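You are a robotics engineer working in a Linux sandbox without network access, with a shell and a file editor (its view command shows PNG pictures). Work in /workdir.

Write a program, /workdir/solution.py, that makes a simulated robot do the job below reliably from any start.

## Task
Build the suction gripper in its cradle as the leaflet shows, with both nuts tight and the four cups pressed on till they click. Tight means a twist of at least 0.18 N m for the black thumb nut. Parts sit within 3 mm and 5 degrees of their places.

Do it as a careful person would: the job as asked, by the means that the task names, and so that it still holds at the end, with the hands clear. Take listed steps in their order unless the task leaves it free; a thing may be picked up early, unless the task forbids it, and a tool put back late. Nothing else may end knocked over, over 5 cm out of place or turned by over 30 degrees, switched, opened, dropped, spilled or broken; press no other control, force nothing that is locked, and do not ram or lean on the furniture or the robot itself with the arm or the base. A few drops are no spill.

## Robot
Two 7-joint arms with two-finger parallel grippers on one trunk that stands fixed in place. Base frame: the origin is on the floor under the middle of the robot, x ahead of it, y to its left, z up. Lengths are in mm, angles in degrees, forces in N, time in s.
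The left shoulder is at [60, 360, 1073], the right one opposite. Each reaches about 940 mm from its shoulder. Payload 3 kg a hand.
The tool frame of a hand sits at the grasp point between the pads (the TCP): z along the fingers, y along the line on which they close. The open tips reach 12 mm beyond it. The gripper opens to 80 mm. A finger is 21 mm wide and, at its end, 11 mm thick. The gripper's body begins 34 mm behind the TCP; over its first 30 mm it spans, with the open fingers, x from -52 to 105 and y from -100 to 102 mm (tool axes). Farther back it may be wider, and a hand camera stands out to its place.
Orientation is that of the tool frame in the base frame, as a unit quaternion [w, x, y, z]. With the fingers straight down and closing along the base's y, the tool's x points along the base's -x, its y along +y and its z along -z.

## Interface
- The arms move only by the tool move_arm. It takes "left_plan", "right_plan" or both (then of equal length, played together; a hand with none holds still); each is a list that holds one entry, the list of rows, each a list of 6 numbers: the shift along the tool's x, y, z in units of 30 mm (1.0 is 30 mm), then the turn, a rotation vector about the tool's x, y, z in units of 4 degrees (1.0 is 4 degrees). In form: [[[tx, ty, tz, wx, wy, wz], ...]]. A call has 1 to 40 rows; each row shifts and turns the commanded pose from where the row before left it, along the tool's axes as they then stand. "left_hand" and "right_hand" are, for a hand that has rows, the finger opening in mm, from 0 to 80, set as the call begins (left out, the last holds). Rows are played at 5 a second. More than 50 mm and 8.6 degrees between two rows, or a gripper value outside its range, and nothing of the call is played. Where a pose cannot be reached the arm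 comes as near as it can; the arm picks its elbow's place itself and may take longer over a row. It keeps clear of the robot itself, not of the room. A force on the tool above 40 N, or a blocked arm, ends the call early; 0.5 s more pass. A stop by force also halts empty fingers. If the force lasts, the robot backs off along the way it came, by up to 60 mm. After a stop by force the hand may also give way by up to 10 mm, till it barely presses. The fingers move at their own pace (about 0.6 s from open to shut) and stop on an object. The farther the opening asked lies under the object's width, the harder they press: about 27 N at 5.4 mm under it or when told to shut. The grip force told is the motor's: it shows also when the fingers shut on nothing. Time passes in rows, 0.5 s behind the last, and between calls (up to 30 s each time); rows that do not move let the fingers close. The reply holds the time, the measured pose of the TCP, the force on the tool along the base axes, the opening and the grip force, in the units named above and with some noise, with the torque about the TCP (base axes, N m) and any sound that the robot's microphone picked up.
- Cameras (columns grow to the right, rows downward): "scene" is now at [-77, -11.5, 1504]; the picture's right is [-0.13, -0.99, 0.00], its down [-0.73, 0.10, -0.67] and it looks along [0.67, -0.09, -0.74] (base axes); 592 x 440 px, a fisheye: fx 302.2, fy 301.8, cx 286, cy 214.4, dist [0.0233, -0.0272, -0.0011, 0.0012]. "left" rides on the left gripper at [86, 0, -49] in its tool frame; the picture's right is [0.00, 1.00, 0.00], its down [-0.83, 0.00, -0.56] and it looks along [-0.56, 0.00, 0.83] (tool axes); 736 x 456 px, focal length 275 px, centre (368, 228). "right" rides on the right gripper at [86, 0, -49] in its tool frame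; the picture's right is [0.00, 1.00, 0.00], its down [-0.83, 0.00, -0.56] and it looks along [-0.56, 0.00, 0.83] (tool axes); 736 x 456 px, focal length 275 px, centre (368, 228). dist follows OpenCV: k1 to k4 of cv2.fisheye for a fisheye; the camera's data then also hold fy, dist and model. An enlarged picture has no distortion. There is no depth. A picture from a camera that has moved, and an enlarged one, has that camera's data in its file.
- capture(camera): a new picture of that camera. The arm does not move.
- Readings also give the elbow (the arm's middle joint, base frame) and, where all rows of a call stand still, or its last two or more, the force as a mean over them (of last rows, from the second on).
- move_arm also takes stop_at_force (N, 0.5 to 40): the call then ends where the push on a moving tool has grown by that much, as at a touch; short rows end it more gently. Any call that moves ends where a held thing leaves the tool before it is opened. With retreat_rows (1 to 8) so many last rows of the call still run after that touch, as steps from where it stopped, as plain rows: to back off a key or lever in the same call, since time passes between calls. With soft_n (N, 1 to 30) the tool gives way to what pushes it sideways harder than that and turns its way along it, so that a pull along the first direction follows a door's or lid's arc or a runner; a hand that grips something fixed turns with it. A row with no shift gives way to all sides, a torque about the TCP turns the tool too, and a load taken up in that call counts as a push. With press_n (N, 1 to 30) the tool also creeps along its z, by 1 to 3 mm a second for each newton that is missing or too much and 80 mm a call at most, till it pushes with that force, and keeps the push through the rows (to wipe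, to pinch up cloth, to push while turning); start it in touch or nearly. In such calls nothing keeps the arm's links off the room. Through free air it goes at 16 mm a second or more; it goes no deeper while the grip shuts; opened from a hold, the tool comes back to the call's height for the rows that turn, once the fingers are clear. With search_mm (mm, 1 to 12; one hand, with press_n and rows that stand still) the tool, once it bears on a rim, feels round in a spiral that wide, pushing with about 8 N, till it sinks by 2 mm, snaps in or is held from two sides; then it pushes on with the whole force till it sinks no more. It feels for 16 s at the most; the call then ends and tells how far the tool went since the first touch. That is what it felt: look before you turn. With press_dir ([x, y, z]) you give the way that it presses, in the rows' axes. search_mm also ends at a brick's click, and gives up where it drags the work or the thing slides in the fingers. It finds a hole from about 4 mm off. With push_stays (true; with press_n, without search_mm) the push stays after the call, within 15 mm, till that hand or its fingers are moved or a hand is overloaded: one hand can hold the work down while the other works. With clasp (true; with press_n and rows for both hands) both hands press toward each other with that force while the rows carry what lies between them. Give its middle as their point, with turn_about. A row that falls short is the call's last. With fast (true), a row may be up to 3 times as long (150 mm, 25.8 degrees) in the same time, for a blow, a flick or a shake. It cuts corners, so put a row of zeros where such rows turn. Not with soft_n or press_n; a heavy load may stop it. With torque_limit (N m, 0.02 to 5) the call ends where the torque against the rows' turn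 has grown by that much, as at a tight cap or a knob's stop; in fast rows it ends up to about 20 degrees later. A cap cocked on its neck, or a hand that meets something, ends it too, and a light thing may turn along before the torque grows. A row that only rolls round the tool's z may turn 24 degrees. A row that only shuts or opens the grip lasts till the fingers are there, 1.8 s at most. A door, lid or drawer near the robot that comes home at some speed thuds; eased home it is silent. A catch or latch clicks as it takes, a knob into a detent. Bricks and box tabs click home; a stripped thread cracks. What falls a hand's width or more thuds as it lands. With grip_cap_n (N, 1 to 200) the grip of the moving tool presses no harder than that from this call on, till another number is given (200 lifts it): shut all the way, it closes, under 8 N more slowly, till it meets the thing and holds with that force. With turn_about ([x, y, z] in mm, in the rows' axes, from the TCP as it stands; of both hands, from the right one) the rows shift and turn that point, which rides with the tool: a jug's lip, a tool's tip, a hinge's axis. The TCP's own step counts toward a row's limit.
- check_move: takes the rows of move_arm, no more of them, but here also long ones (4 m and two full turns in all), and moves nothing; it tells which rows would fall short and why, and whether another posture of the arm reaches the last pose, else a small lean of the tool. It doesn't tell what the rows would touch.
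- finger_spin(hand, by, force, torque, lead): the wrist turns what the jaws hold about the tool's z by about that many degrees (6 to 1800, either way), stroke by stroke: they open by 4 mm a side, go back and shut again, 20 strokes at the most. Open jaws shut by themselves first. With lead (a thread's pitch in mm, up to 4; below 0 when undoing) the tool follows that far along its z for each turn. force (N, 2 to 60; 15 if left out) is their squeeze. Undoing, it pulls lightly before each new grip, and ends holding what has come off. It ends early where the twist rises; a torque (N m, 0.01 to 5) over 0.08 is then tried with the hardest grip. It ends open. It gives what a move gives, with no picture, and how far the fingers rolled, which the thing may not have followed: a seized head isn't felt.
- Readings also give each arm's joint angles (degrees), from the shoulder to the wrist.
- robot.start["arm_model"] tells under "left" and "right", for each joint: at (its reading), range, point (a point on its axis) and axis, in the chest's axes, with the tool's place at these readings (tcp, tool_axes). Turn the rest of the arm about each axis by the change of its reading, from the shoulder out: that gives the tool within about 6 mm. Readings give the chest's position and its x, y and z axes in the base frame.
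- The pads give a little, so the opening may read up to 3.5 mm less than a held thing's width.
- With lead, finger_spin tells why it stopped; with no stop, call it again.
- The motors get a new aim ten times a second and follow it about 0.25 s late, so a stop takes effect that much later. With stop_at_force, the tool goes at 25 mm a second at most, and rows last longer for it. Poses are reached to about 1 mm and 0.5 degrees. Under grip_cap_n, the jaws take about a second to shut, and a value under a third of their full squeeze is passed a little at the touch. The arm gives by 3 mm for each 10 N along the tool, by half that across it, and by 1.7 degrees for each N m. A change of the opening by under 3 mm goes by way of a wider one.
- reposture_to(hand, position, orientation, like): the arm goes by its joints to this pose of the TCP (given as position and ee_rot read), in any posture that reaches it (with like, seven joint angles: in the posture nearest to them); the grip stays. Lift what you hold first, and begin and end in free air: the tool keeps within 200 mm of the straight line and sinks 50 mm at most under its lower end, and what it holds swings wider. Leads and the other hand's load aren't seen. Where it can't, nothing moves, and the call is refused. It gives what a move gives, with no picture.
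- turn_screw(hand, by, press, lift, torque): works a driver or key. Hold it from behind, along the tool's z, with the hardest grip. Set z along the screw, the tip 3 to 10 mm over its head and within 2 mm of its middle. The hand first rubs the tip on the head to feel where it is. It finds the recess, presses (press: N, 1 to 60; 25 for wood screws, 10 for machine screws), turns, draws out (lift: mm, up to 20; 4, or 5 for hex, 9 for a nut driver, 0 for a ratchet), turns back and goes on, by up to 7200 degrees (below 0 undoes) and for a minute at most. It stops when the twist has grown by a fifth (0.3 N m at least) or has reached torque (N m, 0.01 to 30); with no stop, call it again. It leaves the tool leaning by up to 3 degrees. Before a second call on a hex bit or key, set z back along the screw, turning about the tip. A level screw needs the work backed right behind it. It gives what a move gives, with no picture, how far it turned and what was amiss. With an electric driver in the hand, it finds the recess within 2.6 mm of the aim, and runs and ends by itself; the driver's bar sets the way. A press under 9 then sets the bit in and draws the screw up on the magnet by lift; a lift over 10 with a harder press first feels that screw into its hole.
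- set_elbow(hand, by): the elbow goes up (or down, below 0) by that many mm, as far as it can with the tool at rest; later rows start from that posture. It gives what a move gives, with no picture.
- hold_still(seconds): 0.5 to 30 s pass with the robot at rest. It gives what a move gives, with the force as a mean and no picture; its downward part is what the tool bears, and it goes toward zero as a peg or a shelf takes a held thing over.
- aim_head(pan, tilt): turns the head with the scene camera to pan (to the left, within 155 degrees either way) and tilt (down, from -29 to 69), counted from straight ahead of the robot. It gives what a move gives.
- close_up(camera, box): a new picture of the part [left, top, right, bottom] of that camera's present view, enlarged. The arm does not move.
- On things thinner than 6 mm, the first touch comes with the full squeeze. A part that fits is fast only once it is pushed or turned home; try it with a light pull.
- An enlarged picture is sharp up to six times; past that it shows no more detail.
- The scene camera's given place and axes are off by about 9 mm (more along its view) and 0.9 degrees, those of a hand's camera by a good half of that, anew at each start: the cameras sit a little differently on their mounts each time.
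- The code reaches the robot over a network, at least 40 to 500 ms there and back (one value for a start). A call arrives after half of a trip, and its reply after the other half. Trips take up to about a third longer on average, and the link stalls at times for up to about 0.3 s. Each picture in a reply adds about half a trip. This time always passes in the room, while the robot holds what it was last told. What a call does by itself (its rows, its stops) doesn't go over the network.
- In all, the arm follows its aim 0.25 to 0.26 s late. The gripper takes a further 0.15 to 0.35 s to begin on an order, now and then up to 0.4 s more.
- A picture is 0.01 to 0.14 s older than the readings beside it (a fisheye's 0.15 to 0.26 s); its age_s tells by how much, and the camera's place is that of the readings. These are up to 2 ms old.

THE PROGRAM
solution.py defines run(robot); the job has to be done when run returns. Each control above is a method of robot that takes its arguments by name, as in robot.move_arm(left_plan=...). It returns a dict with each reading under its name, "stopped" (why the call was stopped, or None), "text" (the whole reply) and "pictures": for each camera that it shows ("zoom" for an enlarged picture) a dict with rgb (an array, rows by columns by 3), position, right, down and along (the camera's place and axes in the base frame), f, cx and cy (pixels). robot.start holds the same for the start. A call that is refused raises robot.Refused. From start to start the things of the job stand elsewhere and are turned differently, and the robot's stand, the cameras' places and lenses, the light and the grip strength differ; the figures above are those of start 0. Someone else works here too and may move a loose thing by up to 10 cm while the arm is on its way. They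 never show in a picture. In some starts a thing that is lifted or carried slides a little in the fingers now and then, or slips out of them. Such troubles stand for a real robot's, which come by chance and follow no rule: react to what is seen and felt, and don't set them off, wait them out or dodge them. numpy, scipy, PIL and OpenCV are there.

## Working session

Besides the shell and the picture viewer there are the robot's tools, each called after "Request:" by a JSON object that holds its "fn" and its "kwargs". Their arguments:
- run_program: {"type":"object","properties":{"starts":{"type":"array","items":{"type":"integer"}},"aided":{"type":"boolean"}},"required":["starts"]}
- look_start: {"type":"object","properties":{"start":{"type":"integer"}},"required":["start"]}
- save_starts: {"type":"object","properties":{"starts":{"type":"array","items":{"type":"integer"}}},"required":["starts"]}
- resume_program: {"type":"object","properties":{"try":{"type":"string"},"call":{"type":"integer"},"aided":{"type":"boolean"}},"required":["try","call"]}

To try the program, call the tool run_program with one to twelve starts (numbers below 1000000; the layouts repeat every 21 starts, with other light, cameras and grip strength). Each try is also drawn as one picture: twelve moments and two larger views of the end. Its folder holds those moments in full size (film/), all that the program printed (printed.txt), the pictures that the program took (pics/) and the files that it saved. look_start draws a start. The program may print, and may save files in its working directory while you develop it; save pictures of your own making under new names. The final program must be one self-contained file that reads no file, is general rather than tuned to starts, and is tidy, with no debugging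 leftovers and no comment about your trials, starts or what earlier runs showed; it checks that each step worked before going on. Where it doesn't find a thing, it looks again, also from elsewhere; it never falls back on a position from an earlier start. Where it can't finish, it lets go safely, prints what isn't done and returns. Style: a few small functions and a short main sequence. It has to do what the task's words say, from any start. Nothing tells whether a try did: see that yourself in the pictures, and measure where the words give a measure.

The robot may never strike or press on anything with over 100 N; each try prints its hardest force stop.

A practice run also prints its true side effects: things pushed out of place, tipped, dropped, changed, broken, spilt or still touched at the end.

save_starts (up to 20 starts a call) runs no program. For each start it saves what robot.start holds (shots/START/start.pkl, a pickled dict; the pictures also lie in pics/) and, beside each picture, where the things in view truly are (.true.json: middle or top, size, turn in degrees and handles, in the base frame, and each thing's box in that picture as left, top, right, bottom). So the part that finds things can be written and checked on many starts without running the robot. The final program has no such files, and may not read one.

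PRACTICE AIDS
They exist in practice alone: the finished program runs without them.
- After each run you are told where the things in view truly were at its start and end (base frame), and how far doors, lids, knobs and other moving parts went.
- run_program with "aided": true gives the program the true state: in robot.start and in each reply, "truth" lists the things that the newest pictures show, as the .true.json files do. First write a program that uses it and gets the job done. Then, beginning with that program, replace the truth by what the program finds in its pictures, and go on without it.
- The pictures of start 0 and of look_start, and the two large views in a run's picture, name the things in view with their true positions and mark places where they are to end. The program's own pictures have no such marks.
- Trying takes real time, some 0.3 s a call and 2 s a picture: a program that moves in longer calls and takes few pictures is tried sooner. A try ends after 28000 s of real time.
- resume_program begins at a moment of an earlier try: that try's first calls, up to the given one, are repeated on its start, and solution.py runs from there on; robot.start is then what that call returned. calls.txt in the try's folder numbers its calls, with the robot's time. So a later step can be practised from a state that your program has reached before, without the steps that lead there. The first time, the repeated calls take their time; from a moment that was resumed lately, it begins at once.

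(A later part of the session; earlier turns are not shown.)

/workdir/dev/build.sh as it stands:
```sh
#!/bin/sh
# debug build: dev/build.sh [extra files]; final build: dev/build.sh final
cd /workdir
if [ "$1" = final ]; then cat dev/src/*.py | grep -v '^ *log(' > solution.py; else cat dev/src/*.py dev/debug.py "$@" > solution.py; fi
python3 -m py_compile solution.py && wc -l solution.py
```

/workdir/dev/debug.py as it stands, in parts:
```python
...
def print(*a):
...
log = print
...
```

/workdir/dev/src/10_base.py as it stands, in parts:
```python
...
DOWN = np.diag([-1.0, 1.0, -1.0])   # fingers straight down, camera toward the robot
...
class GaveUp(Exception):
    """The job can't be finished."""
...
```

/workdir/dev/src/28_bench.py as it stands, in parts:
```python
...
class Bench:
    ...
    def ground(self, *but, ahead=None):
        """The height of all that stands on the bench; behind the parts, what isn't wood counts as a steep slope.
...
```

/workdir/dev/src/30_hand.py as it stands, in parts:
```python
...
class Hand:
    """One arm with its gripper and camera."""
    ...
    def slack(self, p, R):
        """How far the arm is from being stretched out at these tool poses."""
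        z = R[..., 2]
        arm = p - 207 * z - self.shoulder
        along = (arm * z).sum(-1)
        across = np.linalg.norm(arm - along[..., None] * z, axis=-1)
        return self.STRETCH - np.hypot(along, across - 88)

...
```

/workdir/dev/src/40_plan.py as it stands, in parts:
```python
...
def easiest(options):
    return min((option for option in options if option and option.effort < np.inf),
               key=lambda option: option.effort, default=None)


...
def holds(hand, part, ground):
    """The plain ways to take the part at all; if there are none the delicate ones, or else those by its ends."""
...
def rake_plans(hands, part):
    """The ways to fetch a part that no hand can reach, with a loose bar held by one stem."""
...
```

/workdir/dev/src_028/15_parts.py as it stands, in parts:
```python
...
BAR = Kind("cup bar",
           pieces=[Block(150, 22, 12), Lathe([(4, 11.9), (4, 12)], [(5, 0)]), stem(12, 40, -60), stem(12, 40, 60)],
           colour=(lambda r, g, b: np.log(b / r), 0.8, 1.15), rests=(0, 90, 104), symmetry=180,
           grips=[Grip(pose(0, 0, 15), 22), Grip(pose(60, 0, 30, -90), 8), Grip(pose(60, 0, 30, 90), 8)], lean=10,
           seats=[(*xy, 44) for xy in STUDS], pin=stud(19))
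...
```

```bash
cd /workdir; export OMP_NUM_THREADS=1; (python3 dev/plantest.py 0 1 2 3 4 5 6 7 8 9 > /tmp/pt_a.txt 2>&1 &) ; python3 dev/plantest.py 10 11 12 13 14 15 16 17 18 19 > /tmp/pt_b.txt 2>&1; sleep 20; cat /tmp/pt_a.txt /tmp/pt_b.txt | cut -c1-260; dev/build.sh
```

```text
0 20s [sR30w16 s9 844,-15>30/0 @660,88] [cR25w38 s189 709,-336>0/90 @756,-536] [cR40w38 s52 756,-536>30/0 @732,-536] bR0 bL0 nL0 nR0 sR0 sL0 sR0 sR0 cR0 cR0 cR0 cR20
1 13s [cR20w38 s15 855,-89>20/0 @780,-368] bL0 bL10 nL0 nR0 sL0 sL0 sR0 sL10 cR0 cR0 cR10 [cR20w38 s7 885,-171>20/0 @660,-104] cL0
2 8s bR0 bL0 nL0 nR0 sL0 sL0 sL0 sR10 cL0 cR0 cR0 cR10
3 24s [bL10w8 s9 885,334>10/0 @780,400] [sR30w16 s151 605,93>45/15 @564,88] [cR30w38 s18 903,-218>30/0 @780,-392] bL0 bR0 nR0 nL0 sR0 sL0 sL0 sL20 cL0 cR0 cR0 cR20
4 9s [sL10w16 s22 828,123>10/0 @732,184] bL0 bR0 nL0 nR0 sL0 sL0 sL0 sL20 cR0 cR0 cR0 cR20
5 18s [sL30w16 s3 903,151>30/0 @756,352] [cR30w38 s8 926,-397>30/0 @756,-512] [cR20w38 s4 895,-197>20/0 @708,-296] bR0 bL0 nL0 nR0 sL0 sL0 sL10 [sL0w16 s7 847,343>0/0 @612,112] sR0 cR0 cR0 cR0 cR20
6 29s [sL10w16 s13 847,167>10/90 @708,352] [sL0w16 s141 677,146>0/0 @612,64] [sL30w16 s132 708,352>45/165 @684,376] [sL0w16 s167 684,376>0/180 @684,352] [sL0w16 s168 684,352>0/180 @684,352] [sL0w16 s168 684,352>0/180 @684,352] [sL0w16 s168 684,352>0/180 @684,3
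7 20s [sL30w16 s7 875,71>30/0 @780,304] [cR40w38 s11 921,-493>40/0 @756,-536] [cR20w38 s41 860,-410>0/90 @708,-656] [cR30w38 s58 708,-656>40/0 @684,-704] bL0 bR10 nL0 nR0 sR0 sL10 sL10 [sL20w16 s13 827,43>20/0 @588,64] sR0 cR0 cR0 cR0 cR0
8 7s [nR30w27 s10 919,-389>30/0 @732,-536] bR0 bR0 nL0 nR0 sL0 sL0 sL0 sR20 cR0 cR0 cR0 cR20
10 10s [sL30w16 s4 925,287>30/0 @732,472] [cR30w38 s5 919,-226>30/0 @732,-416] bL0 bR0 nR0 nL0 sL0 sL0 sL0 sR0 cR0 cR0 cR0 cR20
11 9s [nR10w27 s27 848,-247>10/0 @828,-224] bR0 bL0 nR0 nR0 sL0 sL0 sR0 sL20 cR0 cR0 cR0 cR20
12 19s [bR0w8 s131 741,-113>0/0 @756,-344] [cR40w38 s10 931,-205>40/0 @708,-416] [cR30w38 s18 883,-122>30/0 @660,-80] bL0 bR0 nL0 nR0 sL0 sL0 sL0 sR20 cR0 cL0 cR10 [cR0w38 s144 708,-416>0/0 @588,-128] cL0
13 19s [bL0w8 s198 641,86>0/0 @612,136] [sL40w16 s4 913,118>40/0 @780,400] bR0 bR10! nL0 nR0 sR0 sL0 sL0 [sL0w16 s72 780,400>0/0 @636,160] sR0 cR0 cR0 cR0 cR10
14 12s [sL0w16 s46 770,122>0/0 @636,256] [cR10w38 s17 837,-131>10/0 @780,-152] bL0 bL10! nR0 nL0 sL0 sL0 sL0 sL20 cR0 cR0 cR0 cR20
15 9s [cR30w38 s19 904,-223>30/0 @756,-152] bL10 bL10 nL0 nR0 sL0 sL0 sL0 sL20 cR0 cR0 cR0 cR20
16 11s bL0 bL0 nL0 nL0 sL0 sL0 sL10 sL20 cR0 cL0 cR20 [cR0w38 s150 700,-282>0/0 @588,-200] cL0
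17 17s [sL40w16 s3 946,422>40/0 @780,472] [sL0w16 s13 824,197>0/0 @660,304] [cR20w38 s18 849,-81>20/0 @780,-344] bL0 bL0 nR0 nL0 sL0 sR0 sL0 sL10 cR0 cL0 cR10 [cR0w38 s75 780,-344>0/0 @564,-128] cL0
18 14s [cR20w38 s26 844,-92>20/0 @780,-368] [cR30w38 s10 921,-287>30/0 @732,-464] bR0 bL0 nL0 nR0 sL0 sL0 sL0 sL20 cR0 cR0 cR10 [cR0w38 s115 732,-464>0/0 @612,-104] cL0
19 14s [bL0w8 s119 790,277>0/0 @756,496] [cR10w38 s12 789,-32>10/0 @636,-104] [cR0w38 s138 612,-4>0/0 @564,88] [cR40w38 s7 901,-120>40/0 @804,-344] bL0 bR0 nL0 nR0 sL0 sL0 sL0 sL10 cR0 cL0 cL0 cR10
1572 solution.py
```

Request:
{"fn": "run_program", "kwargs": {"starts": [114,60], "aided": true}}

```text
start 114: the program ran to its end; ended at 1572 s after 421 calls; force stops 0; side effects: none; picture: runs/029_start114/film.png
truly, at the start (base frame, mm): cup bar middle [616.0, 369.0, 760.0], turned -130.0 degrees; white sleeve middle [814.0, 200.0, 749.0], turned -32.0 degrees; white sleeve middle [711.0, 445.0, 749.0], turned 119.0 degrees; cup bar middle [582.0, -139.0, 760.0], turned 177.0 degrees; white sleeve middle [661.0, 187.0, 749.0], turned 179.0 degrees; white sleeve middle [567.0, 102.0, 749.0], turned 171.0 degrees; black thumb nut middle [871.0, 339.0, 748.0], turned -152.0 degrees; orange suction cup middle [679.0, -328.0, 756.0], turned -111.0 degrees; orange suction cup middle [786.0, -243.0, 764.0], turned 85.0 degrees; black thumb nut middle [604.0, -306.0, 748.0], turned -30.0 degrees; orange suction cup middle [899.0, -276.0, 756.0], turned 95.0 degrees; orange suction cup middle [717.0, -444.0, 756.0], turned -44.0 degrees; gripper beam middle [714.0, 12.0, 775.0], turned -90.0 degrees
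truly, at the end (base frame, mm): cup bar middle [715.0, 89.0, 804.0], turned -90.0 degrees; white sleeve middle [775.0, 89.0, 805.0], turned 0.0 degrees; white sleeve middle [773.0, -68.0, 805.0], turned 106.0 degrees; cup bar middle [713.0, -67.0, 804.0], turned 89.0 degrees; white sleeve middle [655.0, 89.0, 805.0], turned 165.0 degrees; white sleeve middle [652.0, -66.0, 805.0], turned 141.0 degrees; black thumb nut middle [714.0, 89.0, 804.0], turned 125.0 degrees; orange suction cup middle [653.0, -66.0, 830.0], turned -81.0 degrees; orange suction cup middle [773.0, -68.0, 830.0], turned 85.0 degrees; black thumb nut middle [713.0, -67.0, 804.0], turned -25.0 degrees; orange suction cup middle [775.0, 89.0, 830.0], turned 124.0 degrees; orange suction cup middle [655.0, 89.0, 830.0], turned -13.0 degrees
1566 c420 p136 [w1430 r1297 u135] The suction gripper is built.

start 60: the program ran to its end; ended at 1619 s after 419 calls; force stops 0; side effects: none; picture: runs/029_start60/film.png
truly, at the start (base frame, mm): cup bar middle [730.0, 425.0, 760.0], turned 24.0 degrees; white sleeve middle [863.0, 205.0, 749.0], turned -85.0 degrees; white sleeve middle [595.0, 211.0, 749.0], turned -141.0 degrees; cup bar middle [681.0, -158.0, 760.0], turned 140.0 degrees; white sleeve middle [621.0, 158.0, 749.0], turned 105.0 degrees; white sleeve middle [754.0, 235.0, 749.0], turned -91.0 degrees; black thumb nut middle [588.0, 86.0, 748.0], turned 90.0 degrees; orange suction cup middle [742.0, -200.0, 756.0], turned 127.0 degrees; orange suction cup middle [844.0, -92.0, 756.0], turned -62.0 degrees; black thumb nut middle [699.0, -265.0, 748.0], turned 88.0 degrees; orange suction cup middle [631.0, -313.0, 756.0], turned 151.0 degrees; orange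 suction cup middle [921.0, -287.0, 756.0], turned 134.0 degrees; gripper beam middle [749.0, 47.0, 775.0], turned -90.0 degrees
truly, at the end (base frame, mm): cup bar middle [749.0, 126.0, 804.0], turned 90.0 degrees; white sleeve middle [809.0, -31.0, 805.0], turned -24.0 degrees; white sleeve middle [690.0, 126.0, 805.0], turned -142.0 degrees; cup bar middle [748.0, -30.0, 804.0], turned 89.0 degrees; white sleeve middle [689.0, -28.0, 805.0], turned 89.0 degrees; white sleeve middle [810.0, 126.0, 805.0], turned -61.0 degrees; black thumb nut middle [750.0, 126.0, 804.0], turned 35.0 degrees; orange suction cup middle [689.0, 126.0, 830.0], turned 170.0 degrees; orange suction cup middle [688.0, -29.0, 830.0], turned -4.0 degrees; black thumb nut middle [748.0, -30.0, 804.0], turned 78.0 degrees; orange suction cup middle [808.0, -31.0, 830.0], turned 134.0 degrees; orange suction cup middle [809.0, 126.0, 830.0], turned -121.0 degrees
1613 c418 p133 [w1445 r1310 u138] The suction gripper is built.
```

```bash
cd /workdir; for s in 114 60; do grep -E "PLAN|swept|Trying|set down|RESURVEY" runs/029_start$s/log.txt | cut -c1-220 | head -30; echo; done
```

```text
 362 c109 p52 [w353 r276 u78] PLAN thumb nut left [804. 400.] from 871,338 t0 e34 lean9 roll31 slack13 open45
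 381 c116 p53 [w365 r287 u79] set down [804. 400. 740.] [-1.12  0.86 -0.1 ] 0.00 stopped
 405 c123 p55 [w384 r302 u83] PLAN cup bar right (0,-78,44) from 582,-139 t0 e10 lean0 roll19 slack223 open40
 468 c144 p61 [w435 r347 u88] PLAN cup bar left (0,78,44) from 615,369 t0 e15 lean0 roll4 slack234 open40
 535 c166 p67 [w488 r396 u93] PLAN thumb nut right (0,-78,56) from 603,-306 t0 e11 lean0 roll-5 slack243 open45
 575 c182 p72 [w526 r432 u96] Trying again: the thumb nut did not go onto its pin.
 584 c184 p72 [w537 r442 u96] set down [ 660. -176.  740.] [0.23 0.6  0.42] 0.30 stopped
 610 c194 p76 [w561 r462 u101] PLAN thumb nut right (0,-78,56) from 659,-175 t0 e5 lean0 roll-2 slack164 open45
 840 c220 p82 [w766 r664 u104] PLAN thumb nut left (0,78,56) from 802,401 t0 e13 lean0 roll-3 slack50 open45
1067 c246 p88 [w989 r883 u108] PLAN sleeve left (-60,78,56) from 660,186 t0 e4 lean0 roll1 slack167 open34
1121 c266 p94 [w1033 r924 u112] PLAN sleeve left (60,78,56) from 813,200 t0 e7 lean0 roll-33 slack23 open34
1173 c286 p100 [w1077 r965 u115] PLAN sleeve left (-60,-78,56) from 567,102 t0 e9 lean0 roll26 slack221 open34
1232 c308 p106 [w1137 r1021 u118] PLAN sleeve left (60,-78,56) from 711,445 t0 e62 lean20 roll7 slack178 open34
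1313 c331 p112 [w1213 r1093 u122] PLAN cup right (60,-78,74) from 786,-242 t0 e8 lean0 roll5 slack61 open56
1370 c353 p118 [w1263 r1140 u125] PLAN cup right (-60,-78,74) from 678,-327 t0 e11 lean0 roll-3 slack174 open56
1430 c375 p124 [w1313 r1186 u129] PLAN cup right (-60,78,74) from 717,-444 t0 e22 lean0 roll7 slack131 open56
1500 c398 p130 [w1369 r1240 u132] PLAN cup right (60,78,74) from 898,-276 t0 e66 lean20 roll-35 slack11 open56

 380 c108 p52 [w358 r278 u81] PLAN cup right [ 780. -368.] from 921,-286 t0 e83 lean30 roll-34 slack9 open56
 403 c115 p53 [w373 r292 u81] set down [ 780. -368.  740.] [-0.39 -0.87 -0.  ] 0.00 stopped
 417 c121 p55 [w386 r302 u85] PLAN cup right [ 780. -128.] from 844,-91 t0 e58 lean20 roll-48 slack25 open56
 442 c128 p56 [w402 r318 u86] set down [ 780. -128.  740.] [ 0.08 -0.34  0.3 ] 0.00 stopped
 456 c134 p58 [w416 r328 u89] PLAN cup bar right (0,-78,44) from 680,-157 t0 e10 lean0 roll-12 slack139 open40
 526 c155 p64 [w469 r378 u93] PLAN cup bar left (0,78,44) from 729,424 t0 e16 lean0 roll-26 slack120 open40
 588 c176 p70 [w523 r427 u98] PLAN thumb nut left (0,78,56) from 587,85 t0 e9 lean0 roll42 slack196 open45
 816 c203 p76 [w718 r619 u100] PLAN thumb nut right (0,-78,56) from 698,-265 t0 e10 lean0 roll6 slack146 open45
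1045 c230 p82 [w940 r838 u104] PLAN sleeve left (-60,78,56) from 595,211 t0 e5 lean0 roll0 slack234 open34
1102 c250 p88 [w989 r883 u108] PLAN sleeve left (60,78,56) from 754,234 t0 e10 lean0 roll-34 slack87 open34
1158 c270 p94 [w1039 r930 u111] PLAN sleeve left (-60,-78,56) from 620,158 t0 e20 lean0 roll4 slack195 open34
1220 c291 p100 [w1093 r980 u115] PLAN sleeve left (60,-78,56) from 862,205 t0 e59 lean19 roll-4 slack14 open34
1290 c313 p106 [w1163 r1046 u119] PLAN cup right (-60,-78,74) from 779,-128 t0 e6 lean0 roll-2 slack39 open56
1353 c336 p112 [w1223 r1104 u122] PLAN cup right (-60,78,74) from 742,-199 t0 e21 lean0 roll-13 slack94 open56
1421 c358 p118 [w1281 r1159 u125] PLAN cup right (60,-78,74) from 630,-313 t0 e38 lean9 roll-4 slack242 open56
1487 c380 p124 [w1343 r1215 u131] PLAN cup right [ 612. -104.] from 779,-368 t0 e16 lean0 roll0 slack76 open56
1516 c388 p125 [w1363 r1234 u132] set down [ 612. -104.  740.] [ 0.82  0.64 -0.  ] 0.00 stopped
1542 c395 p127 [w1381 r1249 u135] PLAN cup left (60,78,74) from 612,-103 t0 e16 lean0 roll-20 slack73 open56
```

```bash
cd /workdir
cat > dev/exp/rake.py <<'E'

# experiment: pretend that the arms are shorter while planning, so that the farthest part must be raked
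_best, _n = best_plan, [0, 0]


def best_plan(hands, kind, seats):
    bench = hands[0].bench
    far = min(bench.loose, key=lambda p: max(h.slack(p.middle, DOWN) for h in hands))
    if not _n[0]:
        for s in range(715, 600, -5):
            Hand.STRETCH = s
            if not any(holds(h, far, bench.ground(*bench.loose)) for h in hands):
                break
        Hand.STRETCH = s - 15
        _n[1] = far.middle
        log("STRETCH", Hand.STRETCH, far.kind.name, far.middle)
    _n[0] += 1
    far = min((p for p in bench.loose if p.kind is not BAR), key=lambda p: np.linalg.norm(p.middle - _n[1]))
    plan = easiest(rake_plans(hands, far))
    log("far", far.kind.name, far.middle, far.tilt, bool(plan), any(holds(h, far, bench.ground(far)) for h in hands))
    if not plan or _n[0] > 4:
        raise GaveUp("experiment over")
    return plan
E
python3 - <<'E'
import re
s=open('/workdir/dev/build.sh').read()
print(s)
E
dev/build.sh dev/exp/rake.py
```

```text
#!/bin/sh
# debug build: dev/build.sh [extra files]; final build: dev/build.sh final
cd /workdir
if [ "$1" = final ]; then cat dev/src/*.py | grep -v '^ *log(' > solution.py; else cat dev/src/*.py dev/debug.py "$@" > solution.py; fi
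python3 -m py_compile solution.py && wc -l solution.py

1595 solution.py
```

Request:
{"fn": "run_program", "kwargs": {"starts": [17,8,10,7,5,3], "aided": true}}

```text
start 17: the program ran to its end; ended at 501 s after 132 calls; force stops 0; side effects: none; picture: runs/030_start17/film.png
truly, at the start (base frame, mm): cup bar middle [648.0, 467.0, 760.0], turned 5.0 degrees; white sleeve middle [946.0, 422.0, 749.0], turned 157.0 degrees; white sleeve middle [820.0, 344.0, 757.0], turned 117.0 degrees; cup bar middle [600.0, -97.0, 760.0], turned -160.0 degrees; white sleeve middle [824.0, 197.0, 749.0], turned -27.0 degrees; white sleeve middle [587.0, 48.0, 749.0], turned -126.0 degrees; black thumb nut middle [563.0, 318.0, 748.0], turned 127.0 degrees; orange suction cup middle [565.0, -195.0, 756.0], turned -9.0 degrees; orange suction cup middle [849.0, -81.0, 756.0], turned 38.0 degrees; black thumb nut middle [695.0, -82.0, 748.0], turned 163.0 degrees; orange suction cup middle [760.0, -116.0, 756.0], turned 8.0 degrees; orange suction cup middle [647.0, -250.0, 756.0], turned 40.0 degrees; gripper beam middle [714.0, 83.0, 775.0], turned -90.0 degrees
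truly, at the end (base frame, mm): cup bar middle [733.0, 496.0, 760.0], turned 15.0 degrees; white sleeve middle [884.0, 354.0, 749.0], turned 160.0 degrees; white sleeve middle [820.0, 344.0, 757.0], turned 117.0 degrees; cup bar middle [600.0, -97.0, 760.0], turned -160.0 degrees; white sleeve middle [824.0, 197.0, 749.0], turned -27.0 degrees; white sleeve middle [587.0, 48.0, 749.0], turned -126.0 degrees; black thumb nut middle [563.0, 318.0, 748.0], turned 127.0 degrees; orange suction cup middle [565.0, -195.0, 756.0], turned -9.0 degrees; orange suction cup middle [849.0, -81.0, 756.0], turned 38.0 degrees; black thumb nut middle [695.0, -82.0, 748.0], turned 163.0 degrees; orange suction cup middle [760.0, -116.0, 756.0], turned 8.0 degrees; orange suction cup middle [647.0, -250.0, 756.0], turned 40.0 degrees
 489 c131 p58 [w514 r289 u143] Not finished: experiment over. Not yet mounted: 2 x cup bar, 2 x thumb nut, 4 x sleeve, 4 x cup.

start 8: the program ran to its end; ended at 587 s after 136 calls; force stops 0; side effects: none; picture: runs/030_start8/film.png
truly, at the start (base frame, mm): cup bar middle [621.0, 141.0, 760.0], turned 140.0 degrees; white sleeve middle [615.0, 44.0, 749.0], turned 31.0 degrees; white sleeve middle [848.0, 317.0, 749.0], turned 128.0 degrees; cup bar middle [623.0, -246.0, 760.0], turned -109.0 degrees; white sleeve middle [724.0, 108.0, 749.0], turned -158.0 degrees; white sleeve middle [571.0, 173.0, 749.0], turned 83.0 degrees; black thumb nut middle [641.0, 275.0, 748.0], turned 82.0 degrees; orange suction cup middle [602.0, -401.0, 756.0], turned -20.0 degrees; orange suction cup middle [816.0, -213.0, 756.0], turned 88.0 degrees; black thumb nut middle [919.0, -389.0, 748.0], turned 13.0 degrees; orange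 suction cup middle [743.0, -440.0, 756.0], turned -98.0 degrees; orange suction cup middle [878.0, -257.0, 756.0], turned -35.0 degrees; gripper beam middle [714.0, -59.0, 775.0], turned -90.0 degrees
truly, at the end (base frame, mm): cup bar middle [570.0, -4.0, 760.0], turned 16.0 degrees; white sleeve middle [615.0, 44.0, 749.0], turned 31.0 degrees; white sleeve middle [848.0, 317.0, 749.0], turned 128.0 degrees; cup bar middle [623.0, -246.0, 760.0], turned -109.0 degrees; white sleeve middle [724.0, 108.0, 749.0], turned -158.0 degrees; white sleeve middle [571.0, 173.0, 749.0], turned 83.0 degrees; black thumb nut middle [641.0, 275.0, 748.0], turned 82.0 degrees; orange suction cup middle [602.0, -401.0, 756.0], turned -20.0 degrees; orange suction cup middle [816.0, -213.0, 756.0], turned 88.0 degrees; black thumb nut middle [874.0, -355.0, 748.0], turned 8.0 degrees; orange suction cup middle [743.0, -440.0, 756.0], turned -98.0 degrees; orange suction cup middle [878.0, -257.0, 756.0], turned -35.0 degrees
 570 c135 p58 [w598 r341 u166] Not finished: experiment over. Not yet mounted: 2 x cup bar, 2 x thumb nut, 4 x sleeve, 4 x cup.

start 10: the program ran to its end; ended at 477 s after 132 calls; force stops 0; side effects: none; picture: runs/030_start10/film.png
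truly, at the start (base frame, mm): cup bar middle [608.0, 235.0, 760.0], turned 25.0 degrees; white sleeve middle [925.0, 287.0, 749.0], turned 115.0 degrees; white sleeve middle [679.0, 339.0, 749.0], turned -105.0 degrees; cup bar middle [639.0, -223.0, 760.0], turned 175.0 degrees; white sleeve middle [595.0, 131.0, 749.0], turned -146.0 degrees; white sleeve middle [728.0, 204.0, 749.0], turned 159.0 degrees; black thumb nut middle [760.0, 394.0, 748.0], turned 23.0 degrees; orange suction cup middle [564.0, -116.0, 756.0], turned 99.0 degrees; orange suction cup middle [919.0, -226.0, 756.0], turned 1.0 degrees; black thumb nut middle [557.0, -38.0, 748.0], turned 64.0 degrees; orange suction cup middle [832.0, -426.0, 756.0], turned -179.0 degrees; orange suction cup middle [556.0, -295.0, 756.0], turned -160.0 degrees; gripper beam middle [714.0, 12.0, 775.0], turned -90.0 degrees
truly, at the end (base frame, mm): cup bar middle [608.0, 235.0, 760.0], turned 25.0 degrees; white sleeve middle [925.0, 287.0, 749.0], turned 115.0 degrees; white sleeve middle [679.0, 339.0, 749.0], turned -105.0 degrees; cup bar middle [636.0, -369.0, 760.0], turned 105.0 degrees; white sleeve middle [595.0, 131.0, 749.0], turned -146.0 degrees; white sleeve middle [728.0, 204.0, 749.0], turned 159.0 degrees; black thumb nut middle [760.0, 394.0, 748.0], turned 23.0 degrees; orange suction cup middle [564.0, -116.0, 756.0], turned 99.0 degrees; orange suction cup middle [900.0, -250.0, 756.0], turned -4.0 degrees; black thumb nut middle [557.0, -38.0, 748.0], turned 64.0 degrees; orange suction cup middle [832.0, -426.0, 756.0], turned -179.0 degrees; orange suction cup middle [556.0, -295.0, 756.0], turned -160.0 degrees
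 466 c131 p57 [w504 r280 u125] Not finished: experiment over. Not yet mounted: 2 x cup bar, 2 x thumb nut, 4 x sleeve, 4 x cup.

start 7: the program ran to its end; ended at 552 s after 135 calls; force stops 0; side effects: none; picture: runs/030_start7/film.png
truly, at the start (base frame, mm): cup bar middle [677.0, 146.0, 760.0], turned 169.0 degrees; white sleeve middle [827.0, 235.0, 749.0], turned 94.0 degrees; white sleeve middle [827.0, 43.0, 749.0], turned 124.0 degrees; cup bar middle [684.0, -304.0, 760.0], turned -90.0 degrees; white sleeve middle [563.0, -93.0, 749.0], turned -71.0 degrees; white sleeve middle [875.0, 71.0, 749.0], turned -78.0 degrees; black thumb nut middle [744.0, 32.0, 748.0], turned 77.0 degrees; orange suction cup middle [623.0, -493.0, 756.0], turned -33.0 degrees; orange suction cup middle [834.0, -258.0, 756.0], turned -35.0 degrees; black thumb nut middle [650.0, -412.0, 748.0], turned 127.0 degrees; orange suction cup middle [921.0, -493.0, 756.0], turned -93.0 degrees; orange suction cup middle [860.0, -410.0, 753.0], turned 87.0 degrees; gripper beam middle [714.0, -129.0, 775.0], turned -90.0 degrees
truly, at the end (base frame, mm): cup bar middle [587.0, 64.0, 760.0], turned -179.0 degrees; white sleeve middle [827.0, 235.0, 749.0], turned 94.0 degrees; white sleeve middle [827.0, 43.0, 749.0], turned 124.0 degrees; cup bar middle [684.0, -304.0, 760.0], turned -90.0 degrees; white sleeve middle [563.0, -93.0, 749.0], turned -71.0 degrees; white sleeve middle [875.0, 71.0, 749.0], turned -78.0 degrees; black thumb nut middle [744.0, 32.0, 748.0], turned 77.0 degrees; orange suction cup middle [623.0, -493.0, 756.0], turned -33.0 degrees; orange suction cup middle [834.0, -258.0, 756.0], turned -35.0 degrees; black thumb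 nut middle [650.0, -412.0, 748.0], turned 127.0 degrees; orange suction cup middle [899.0, -438.0, 753.0], turned -119.0 degrees; orange suction cup middle [860.0, -410.0, 753.0], turned 87.0 degrees
 535 c134 p57 [w514 r307 u124] Not finished: experiment over. Not yet mounted: 2 x cup bar, 2 x thumb nut, 4 x sleeve, 4 x cup.

start 5: the program ran to its end; ended at 386 s after 108 calls; force stops 0; side effects: none; picture: runs/030_start5/film.png
truly, at the start (base frame, mm): cup bar middle [657.0, 191.0, 760.0], turned -112.0 degrees; white sleeve middle [903.0, 151.0, 749.0], turned 5.0 degrees; white sleeve middle [764.0, 128.0, 749.0], turned 57.0 degrees; cup bar middle [631.0, -182.0, 760.0], turned -162.0 degrees; white sleeve middle [612.0, -48.0, 749.0], turned -132.0 degrees; white sleeve middle [847.0, 343.0, 749.0], turned -110.0 degrees; black thumb nut middle [639.0, 345.0, 748.0], turned 103.0 degrees; orange suction cup middle [753.0, -227.0, 756.0], turned 92.0 degrees; orange suction cup middle [926.0, -397.0, 756.0], turned -138.0 degrees; black thumb nut middle [691.0, -437.0, 748.0], turned 27.0 degrees; orange suction cup middle [895.0, -197.0, 756.0], turned 89.0 degrees; orange suction cup middle [705.0, -363.0, 756.0], turned 133.0 degrees; gripper beam middle [749.0, -23.0, 775.0], turned -90.0 degrees
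truly, at the end (base frame, mm): cup bar middle [657.0, 191.0, 760.0], turned -112.0 degrees; white sleeve middle [903.0, 151.0, 749.0], turned 5.0 degrees; white sleeve middle [764.0, 128.0, 749.0], turned 57.0 degrees; cup bar middle [631.0, -182.0, 760.0], turned -162.0 degrees; white sleeve middle [612.0, -48.0, 749.0], turned -132.0 degrees; white sleeve middle [847.0, 343.0, 749.0], turned -110.0 degrees; black thumb nut middle [639.0, 345.0, 748.0], turned 103.0 degrees; orange suction cup middle [753.0, -227.0, 756.0], turned 92.0 degrees; orange suction cup middle [926.0, -397.0, 756.0], turned -138.0 degrees; black thumb nut middle [691.0, -437.0, 748.0], turned 27.0 degrees; orange suction cup middle [895.0, -197.0, 756.0], turned 89.0 degrees; orange suction cup middle [705.0, -363.0, 756.0], turned 133.0 degrees
 363 c107 p52 [w401 r221 u102] Not finished: experiment over. Not yet mounted: 2 x cup bar, 2 x thumb nut, 4 x sleeve, 4 x cup.

start 3: the program ran to its end; ended at 732 s after 193 calls; force stops 0; side effects: none; picture: runs/030_start3/film.png
truly, at the start (base frame, mm): cup bar middle [885.0, 334.0, 760.0], turned 170.0 degrees; white sleeve middle [587.0, 262.0, 749.0], turned -13.0 degrees; white sleeve middle [609.0, 152.0, 749.0], turned -53.0 degrees; cup bar middle [674.0, -163.0, 760.0], turned -85.0 degrees; white sleeve middle [655.0, 335.0, 749.0], turned 35.0 degrees; white sleeve middle [605.0, 93.0, 747.0], turned -86.0 degrees; black thumb nut middle [813.0, 156.0, 748.0], turned 20.0 degrees; orange suction cup middle [549.0, -228.0, 756.0], turned -177.0 degrees; orange suction cup middle [560.0, -18.0, 756.0], turned -123.0 degrees; black thumb nut middle [620.0, -256.0, 748.0], turned -123.0 degrees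; orange suction cup middle [729.0, -280.0, 764.0], turned -51.0 degrees; orange suction cup middle [903.0, -218.0, 756.0], turned -37.0 degrees; gripper beam middle [714.0, 12.0, 775.0], turned -90.0 degrees
truly, at the end (base frame, mm): cup bar middle [885.0, 334.0, 760.0], turned 170.0 degrees; white sleeve middle [587.0, 262.0, 749.0], turned -13.0 degrees; white sleeve middle [609.0, 152.0, 749.0], turned -53.0 degrees; cup bar middle [637.0, -344.0, 760.0], turned -59.0 degrees; white sleeve middle [655.0, 335.0, 749.0], turned 35.0 degrees; white sleeve middle [605.0, 93.0, 747.0], turned -86.0 degrees; black thumb nut middle [813.0, 156.0, 748.0], turned 20.0 degrees; orange suction cup middle [549.0, -228.0, 756.0], turned -177.0 degrees; orange suction cup middle [560.0, -18.0, 756.0], turned -123.0 degrees; black thumb nut middle [620.0, -256.0, 748.0], turned -123.0 degrees; orange suction cup middle [729.0, -280.0, 764.0], turned -51.0 degrees; orange suction cup middle [882.0, -248.0, 756.0], turned -48.0 degrees
 722 c192 p72 [w711 r438 u179] Not finished: experiment over. Not yet mounted: 2 x cup bar, 2 x thumb nut, 4 x sleeve, 4 x cup.
```

```bash
cd /workdir; for s in 17 8 10 7 5 3; do echo == $s; sed -n '/STRETCH/,$p' runs/030_start$s/log.txt | cut -c1-200 | head -40; done
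```

```text
== 17
 393 c109 p53 [w422 r234 u120] STRETCH 690 sleeve [945.62 421.53 749.  ]
 393 c109 p53 [w445 r234 u132] far sleeve [945.62 421.53 749.  ] 0.00 True False
 393 c109 p53 [w445 r234 u132] PLAN cup bar left RAKE from 648,466 t0 e-131 lean29 roll-10 slack202 open26
 420 c111 p54 [w457 r246 u132] unmoved 0.74 [ 0.29  0.13 -0.58] T:bar 648,467,760 t0
 425 c113 p54 [w459 r248 u132] grasp [-0.26  0.07  0.2 ] None
 426 c114 p54 [w460 r249 u132] shut 7.20 44.10 [0.70 -0.70 1.40]
 445 c118 p54 [w473 r262 u132] swept [-62.29 -67.69   0.  ] [-0.2  -1.16  1.7 ] [0.00 -0.10 -0.10] None
 456 c121 p54 [w482 r270 u132] set down [732. 496. 740.] [ 0.71  0.08 -0.04] 0.00 stopped
 471 c127 p56 [w497 r280 u137] locate sleeve 0.85 2 [883.79 353.81 748.8 ] 179.23 T:eve 884,354,749 t0
 489 c131 p58 [w513 r289 u143] locate cup bar 0.74 2 [732.64 496.4  759.49] 0.60 T:bar 733,496,760 t0
 489 c131 p58 [w514 r289 u143] far sleeve [883.79 353.81 749.  ] 0.00 False True
 489 c131 p58 [w514 r289 u143] Not finished: experiment over. Not yet mounted: 2 x cup bar, 2 x thumb nut, 4 x sleeve, 4 x cup.
== 8
 435 c109 p53 [w480 r246 u143] STRETCH 665 thumb nut [ 919.45 -389.41  748.5 ]
 435 c109 p53 [w490 r246 u152] far thumb nut [ 919.45 -389.41  748.5 ] 0.00 True False
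 464 c110 p53 [w500 r256 u152] PLAN cup bar right RAKE from 621,141 t0 e-42 lean41 roll69 slack82 open26
 471 c112 p54 [w504 r261 u152] unmoved 0.78 [ 0.5  -0.31 -0.05] T:bar 621,141,760 t0
 476 c114 p54 [w506 r263 u152] grasp [0.05 0.33 0.24] None
 478 c115 p54 [w507 r264 u152] shut 7.00 42.50 [0.10 -0.10 -0.50]
 509 c120 p54 [w534 r289 u152] swept [-44.39  34.21  -0.  ] [ 0.36  0.55 -1.  ] [-0.50 -0.90 -0.60] None
 536 c125 p54 [w560 r315 u153] set down [564.  -8. 740.] [-0.32  0.42 -0.97] 17.00 None
 553 c131 p56 [w577 r328 u157] locate thumb nut 0.77 2 [ 874.36 -354.91  747.63] 0.46 T:nut 874,-355,748 t0
 570 c135 p58 [w596 r341 u163] locate cup bar 0.73 2 [570.05  -4.56 758.99] 0.70 T:bar 570,-4,760 t0
 570 c135 p58 [w598 r341 u166] far thumb nut [ 874.36 -354.91  748.5 ] 0.00 False True
 570 c135 p58 [w598 r341 u166] Not finished: experiment over. Not yet mounted: 2 x cup bar, 2 x thumb nut, 4 x sleeve, 4 x cup.
== 10
 358 c107 p52 [w406 r220 u104] STRETCH 670 cup [ 919.34 -225.53  755.75]
 358 c107 p52 [w430 r220 u114] far cup [ 919.34 -225.53  755.75] 0.00 True False
 390 c108 p52 [w441 r231 u114] PLAN cup bar right RAKE from 639,-223 t0 e-13 lean30 roll91 slack87 open26
 396 c110 p53 [w446 r236 u114] unmoved 0.72 [-0.08 -0.27 -0.34] T:bar 639,-223,760 t0
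 400 c112 p53 [w448 r237 u114] grasp [ 0.05  0.2  -1.02] None
 402 c113 p53 [w449 r238 u114] shut 7.40 33.00 [-0.30 0.10 0.60]
 417 c117 p53 [w461 r250 u114] swept [-26.26 -32.87  -0.  ] [-0.34  0.18 -0.6 ] [0.80 -0.40 -1.50] None
 433 c121 p53 [w472 r260 u115] set down [ 636. -368.  740.] [-0.11 -1.01  0.11] 0.00 stopped
 448 c127 p55 [w485 r268 u120] locate cup bar 0.71 2 [ 635.72 -368.89  758.33] 0.87 T:bar 636,-369,760 t0
 466 c131 p57 [w499 r280 u121] locate cup 0.87 2 [ 900.24 -249.86  755.44] 0.97 T:cup 900,-250,756 t0
 466 c131 p57 [w504 r280 u125] far cup [ 900.24 -249.86  755.75] 0.00 False True
 466 c131 p57 [w504 r280 u125] Not finished: experiment over. Not yet mounted: 2 x cup bar, 2 x thumb nut, 4 x sleeve, 4 x cup.
== 7
 398 c107 p52 [w417 r231 u103] STRETCH 675 cup [ 921.66 -493.19  755.75]
 398 c107 p52 [w426 r231 u112] far cup [ 921.66 -493.19  755.75] 0.00 True False
 425 c108 p52 [w435 r239 u112] PLAN cup bar right RAKE from 677,146 t0 e-34 lean17 roll-32 slack54 open26
 431 c110 p53 [w439 r244 u113] unmoved 0.74 [-0.21  0.06 -1.5 ] T:bar 677,146,760 t0
 436 c112 p53 [w441 r245 u113] grasp [-0.33 -0.96 -0.57] None
 438 c113 p53 [w442 r246 u113] shut 7.30 22.10 [0.40 -0.60 0.10]
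 470 c118 p53 [w463 r267 u113] swept [-19.3   46.16  -0.  ] [-0.78  0.79 -0.1 ] [0.70 0.20 -0.90] None
 498 c123 p53 [w484 r287 u113] set down [588.  64. 740.] [ 0.08  0.14 -2.09] 3.00 None
 514 c129 p55 [w495 r296 u115] locate cup 0.72 2 [ 899.01 -438.39  752.08] 70.29 T:cup 899,-438,753 t70
 535 c134 p57 [w511 r307 u121] locate cup bar 0.68 2 [587.06  63.75 759.23] 0.32 T:bar 587,64,760 t0
 535 c134 p57 [w514 r307 u124] far cup [ 899.01 -438.39  753.75] 70.29 False False
 535 c134 p57 [w514 r307 u124] Not finished: experiment over. Not yet mounted: 2 x cup bar, 2 x thumb nut, 4 x sleeve, 4 x cup.
== 5
 363 c107 p52 [w384 r221 u94] STRETCH 675 sleeve [903.42 150.65 749.  ]
 363 c107 p52 [w401 r221 u102] far sleeve [903.42 150.65 749.  ] 0.00 False False
 363 c107 p52 [w401 r221 u102] Not finished: experiment over. Not yet mounted: 2 x cup bar, 2 x thumb nut, 4 x sleeve, 4 x cup.
== 3
 386 c107 p52 [w433 r227 u119] STRETCH 655 cup [ 903.15 -218.25  755.75]
 386 c107 p52 [w444 r227 u125] far cup [ 903.15 -218.25  755.75] 0.00 True False
 417 c108 p52 [w456 r238 u126] PLAN cup bar right RAKE from 675,-163 t0 e38 lean17 roll-14 slack189 open26
 421 c110 p53 [w460 r242 u126] unmoved 0.83 [-0.13 -0.02 -0.51] T:bar 674,-163,760 t0
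 426 c112 p53 [w462 r244 u126] grasp [ 0.96 -1.24  0.59] None
 427 c113 p53 [w463 r245 u126] shut 7.50 40.20 [0.40 0.40 0.40]
 441 c116 p53 [w472 r254 u126] swept [-13.51 -25.57   0.  ] [ 0.26 -1.19  0.2 ] [-0.60 0.30 -1.70] None
 458 c120 p53 [w484 r265 u126] set down [ 636. -344.  740.] [ 0.13  1.01 -2.01] 3.00 None
 473 c126 p55 [w503 r275 u132] locate cup bar 0.78 2 [ 635.64 -344.05  759.5 ] 0.73 T:bar 636,-344,760 t0
 492 c130 p57 [w514 r286 u133] locate cup 0.92 2 [ 895.07 -233.81  755.89] 0.20 T:cup 895,-234,756 t0
 492 c130 p57 [w521 r286 u140] far cup [ 895.07 -233.81  755.75] 0.00 True False
 492 c130 p57 [w521 r286 u140] PLAN cup bar right RAKE from 635,-344 t0 e15 lean30 roll46 slack192 open26
 504 c132 p58 [w527 r291 u140] unmoved 0.80 [ 0.44 -0.17 -0.66] T:bar 636,-344,760 t0
 509 c134 p58 [w529 r293 u140] grasp [-0.34  0.19 -0.45] None
 510 c135 p58 [w529 r294 u140] shut 7.00 39.00 [-0.20 0.70 0.40]
 513 c136 p58 [w531 r296 u140]    ! stopped in row 9 (right hand): the held thing left the tool; the commanded pose is now the measured one
 513 c136 p58 [w531 r296 u140] Trying again: the cup bar has left the fingers.
 543 c146 p62 [w555 r314 u146] locate cup bar 0.79 2 [ 632.91 -350.07  759.98] 0.62 T:bar 633,-350,760 t0
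 543 c146 p62 [w561 r314 u152] far cup [ 895.07 -233.81  755.75] 0.00 True False
 543 c146 p62 [w561 r314 u152] PLAN cup bar right RAKE from 632,-350 t0 e14 lean30 roll43 slack201 open26
 559 c148 p63 [w570 r323 u152] unmoved 0.80 [-0.14 -0.19 -0.58] T:bar 633,-350,760 t0
 563 c150 p63 [w573 r326 u152] grasp [ 0.75 -1.1  -0.38] None
 565 c151 p63 [w575 r327 u152] shut 7.00 40.10 [-0.50 1.00 -0.10]
 582 c155 p63 [w590 r342 u153] swept [-13.63 -17.02   0.  ] [-0.58 -0.56  0.4 ] [-0.50 0.50 0.70] None
 598 c159 p63 [w606 r358 u153] set down [ 636. -344.  740.] [ 0.35 -0.03  6.06] 0.00 stopped
 614 c165 p65 [w623 r369 u159] locate cup bar 0.77 2 [ 635.18 -343.64  759.79] 0.74 T:bar 635,-344,760 t0
 633 c169 p67 [w635 r380 u160] locate cup 0.93 2 [ 889.24 -241.19  755.96] 0.18 T:cup 889,-241,756 t0
 633 c169 p67 [w642 r380 u167] far cup [ 889.24 -241.19  755.75] 0.00 True False
 633 c169 p67 [w642 r380 u167] PLAN cup bar right RAKE from 635,-343 t0 e29 lean30 roll49 slack186 open26
 645 c171 p68 [w650 r388 u167] unmoved 0.80 [ 0.02 -0.29 -0.71] T:bar 635,-344,760 t0
 650 c173 p68 [w653 r390 u167] grasp [-1.18 -0.24 -0.65] None
 652 c174 p68 [w654 r391 u167] shut 7.00 40.00 [-0.40 -0.20 0.00]
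 669 c178 p68 [w669 r406 u168] swept [-14.26 -14.5    0.  ] [ 1.06 -0.14  0.1 ] [-0.50 -0.90 -0.40] None
 686 c182 p68 [w682 r419 u168] set down [ 636. -344.  740.] [0.87 0.39 0.14] 0.00 stopped
 702 c188 p70 [w698 r428 u175] locate cup bar 0.78 2 [ 637.02 -343.64  759.47] 0.78 T:bar 637,-344,760 t0
 722 c192 p72 [w709 r438 u176] locate cup 0.91 2 [ 882.38 -248.42  755.72] 0.21 T:cup 882,-248,756 t0
 722 c192 p72 [w711 r438 u179] far cup [ 882.38 -248.42  755.75] 0.00 False True
 722 c192 p72 [w711 r438 u179] Not finished: experiment over. Not yet mounted: 2 x cup bar, 2 x thumb nut, 4 x sleeve, 4 x cup.
```

```bash
cd /workdir
cp -r dev/src dev/src_030; dev/build.sh; cat dev/sum.sh
```

```text
1572 solution.py
#!/bin/sh
# dev/sum.sh 022 : troubles and outcome per start
for d in /workdir/runs/$1_*; do echo "== ${d##*/}"; sed 's/ c[0-9]* \(p[0-9]*\) \[w[0-9]* r[0-9]* u[0-9]*\]/ \1/' $d/log.txt | grep "Trying\|left the tool\|RESURV\|finished\|built\|Error\|bump\|CHAOS\|pushed" | grep -v "left the fingers" | sed 's/; the commanded.*//; s/Trying again: //' | cut -c1-${2:-110}; done
```

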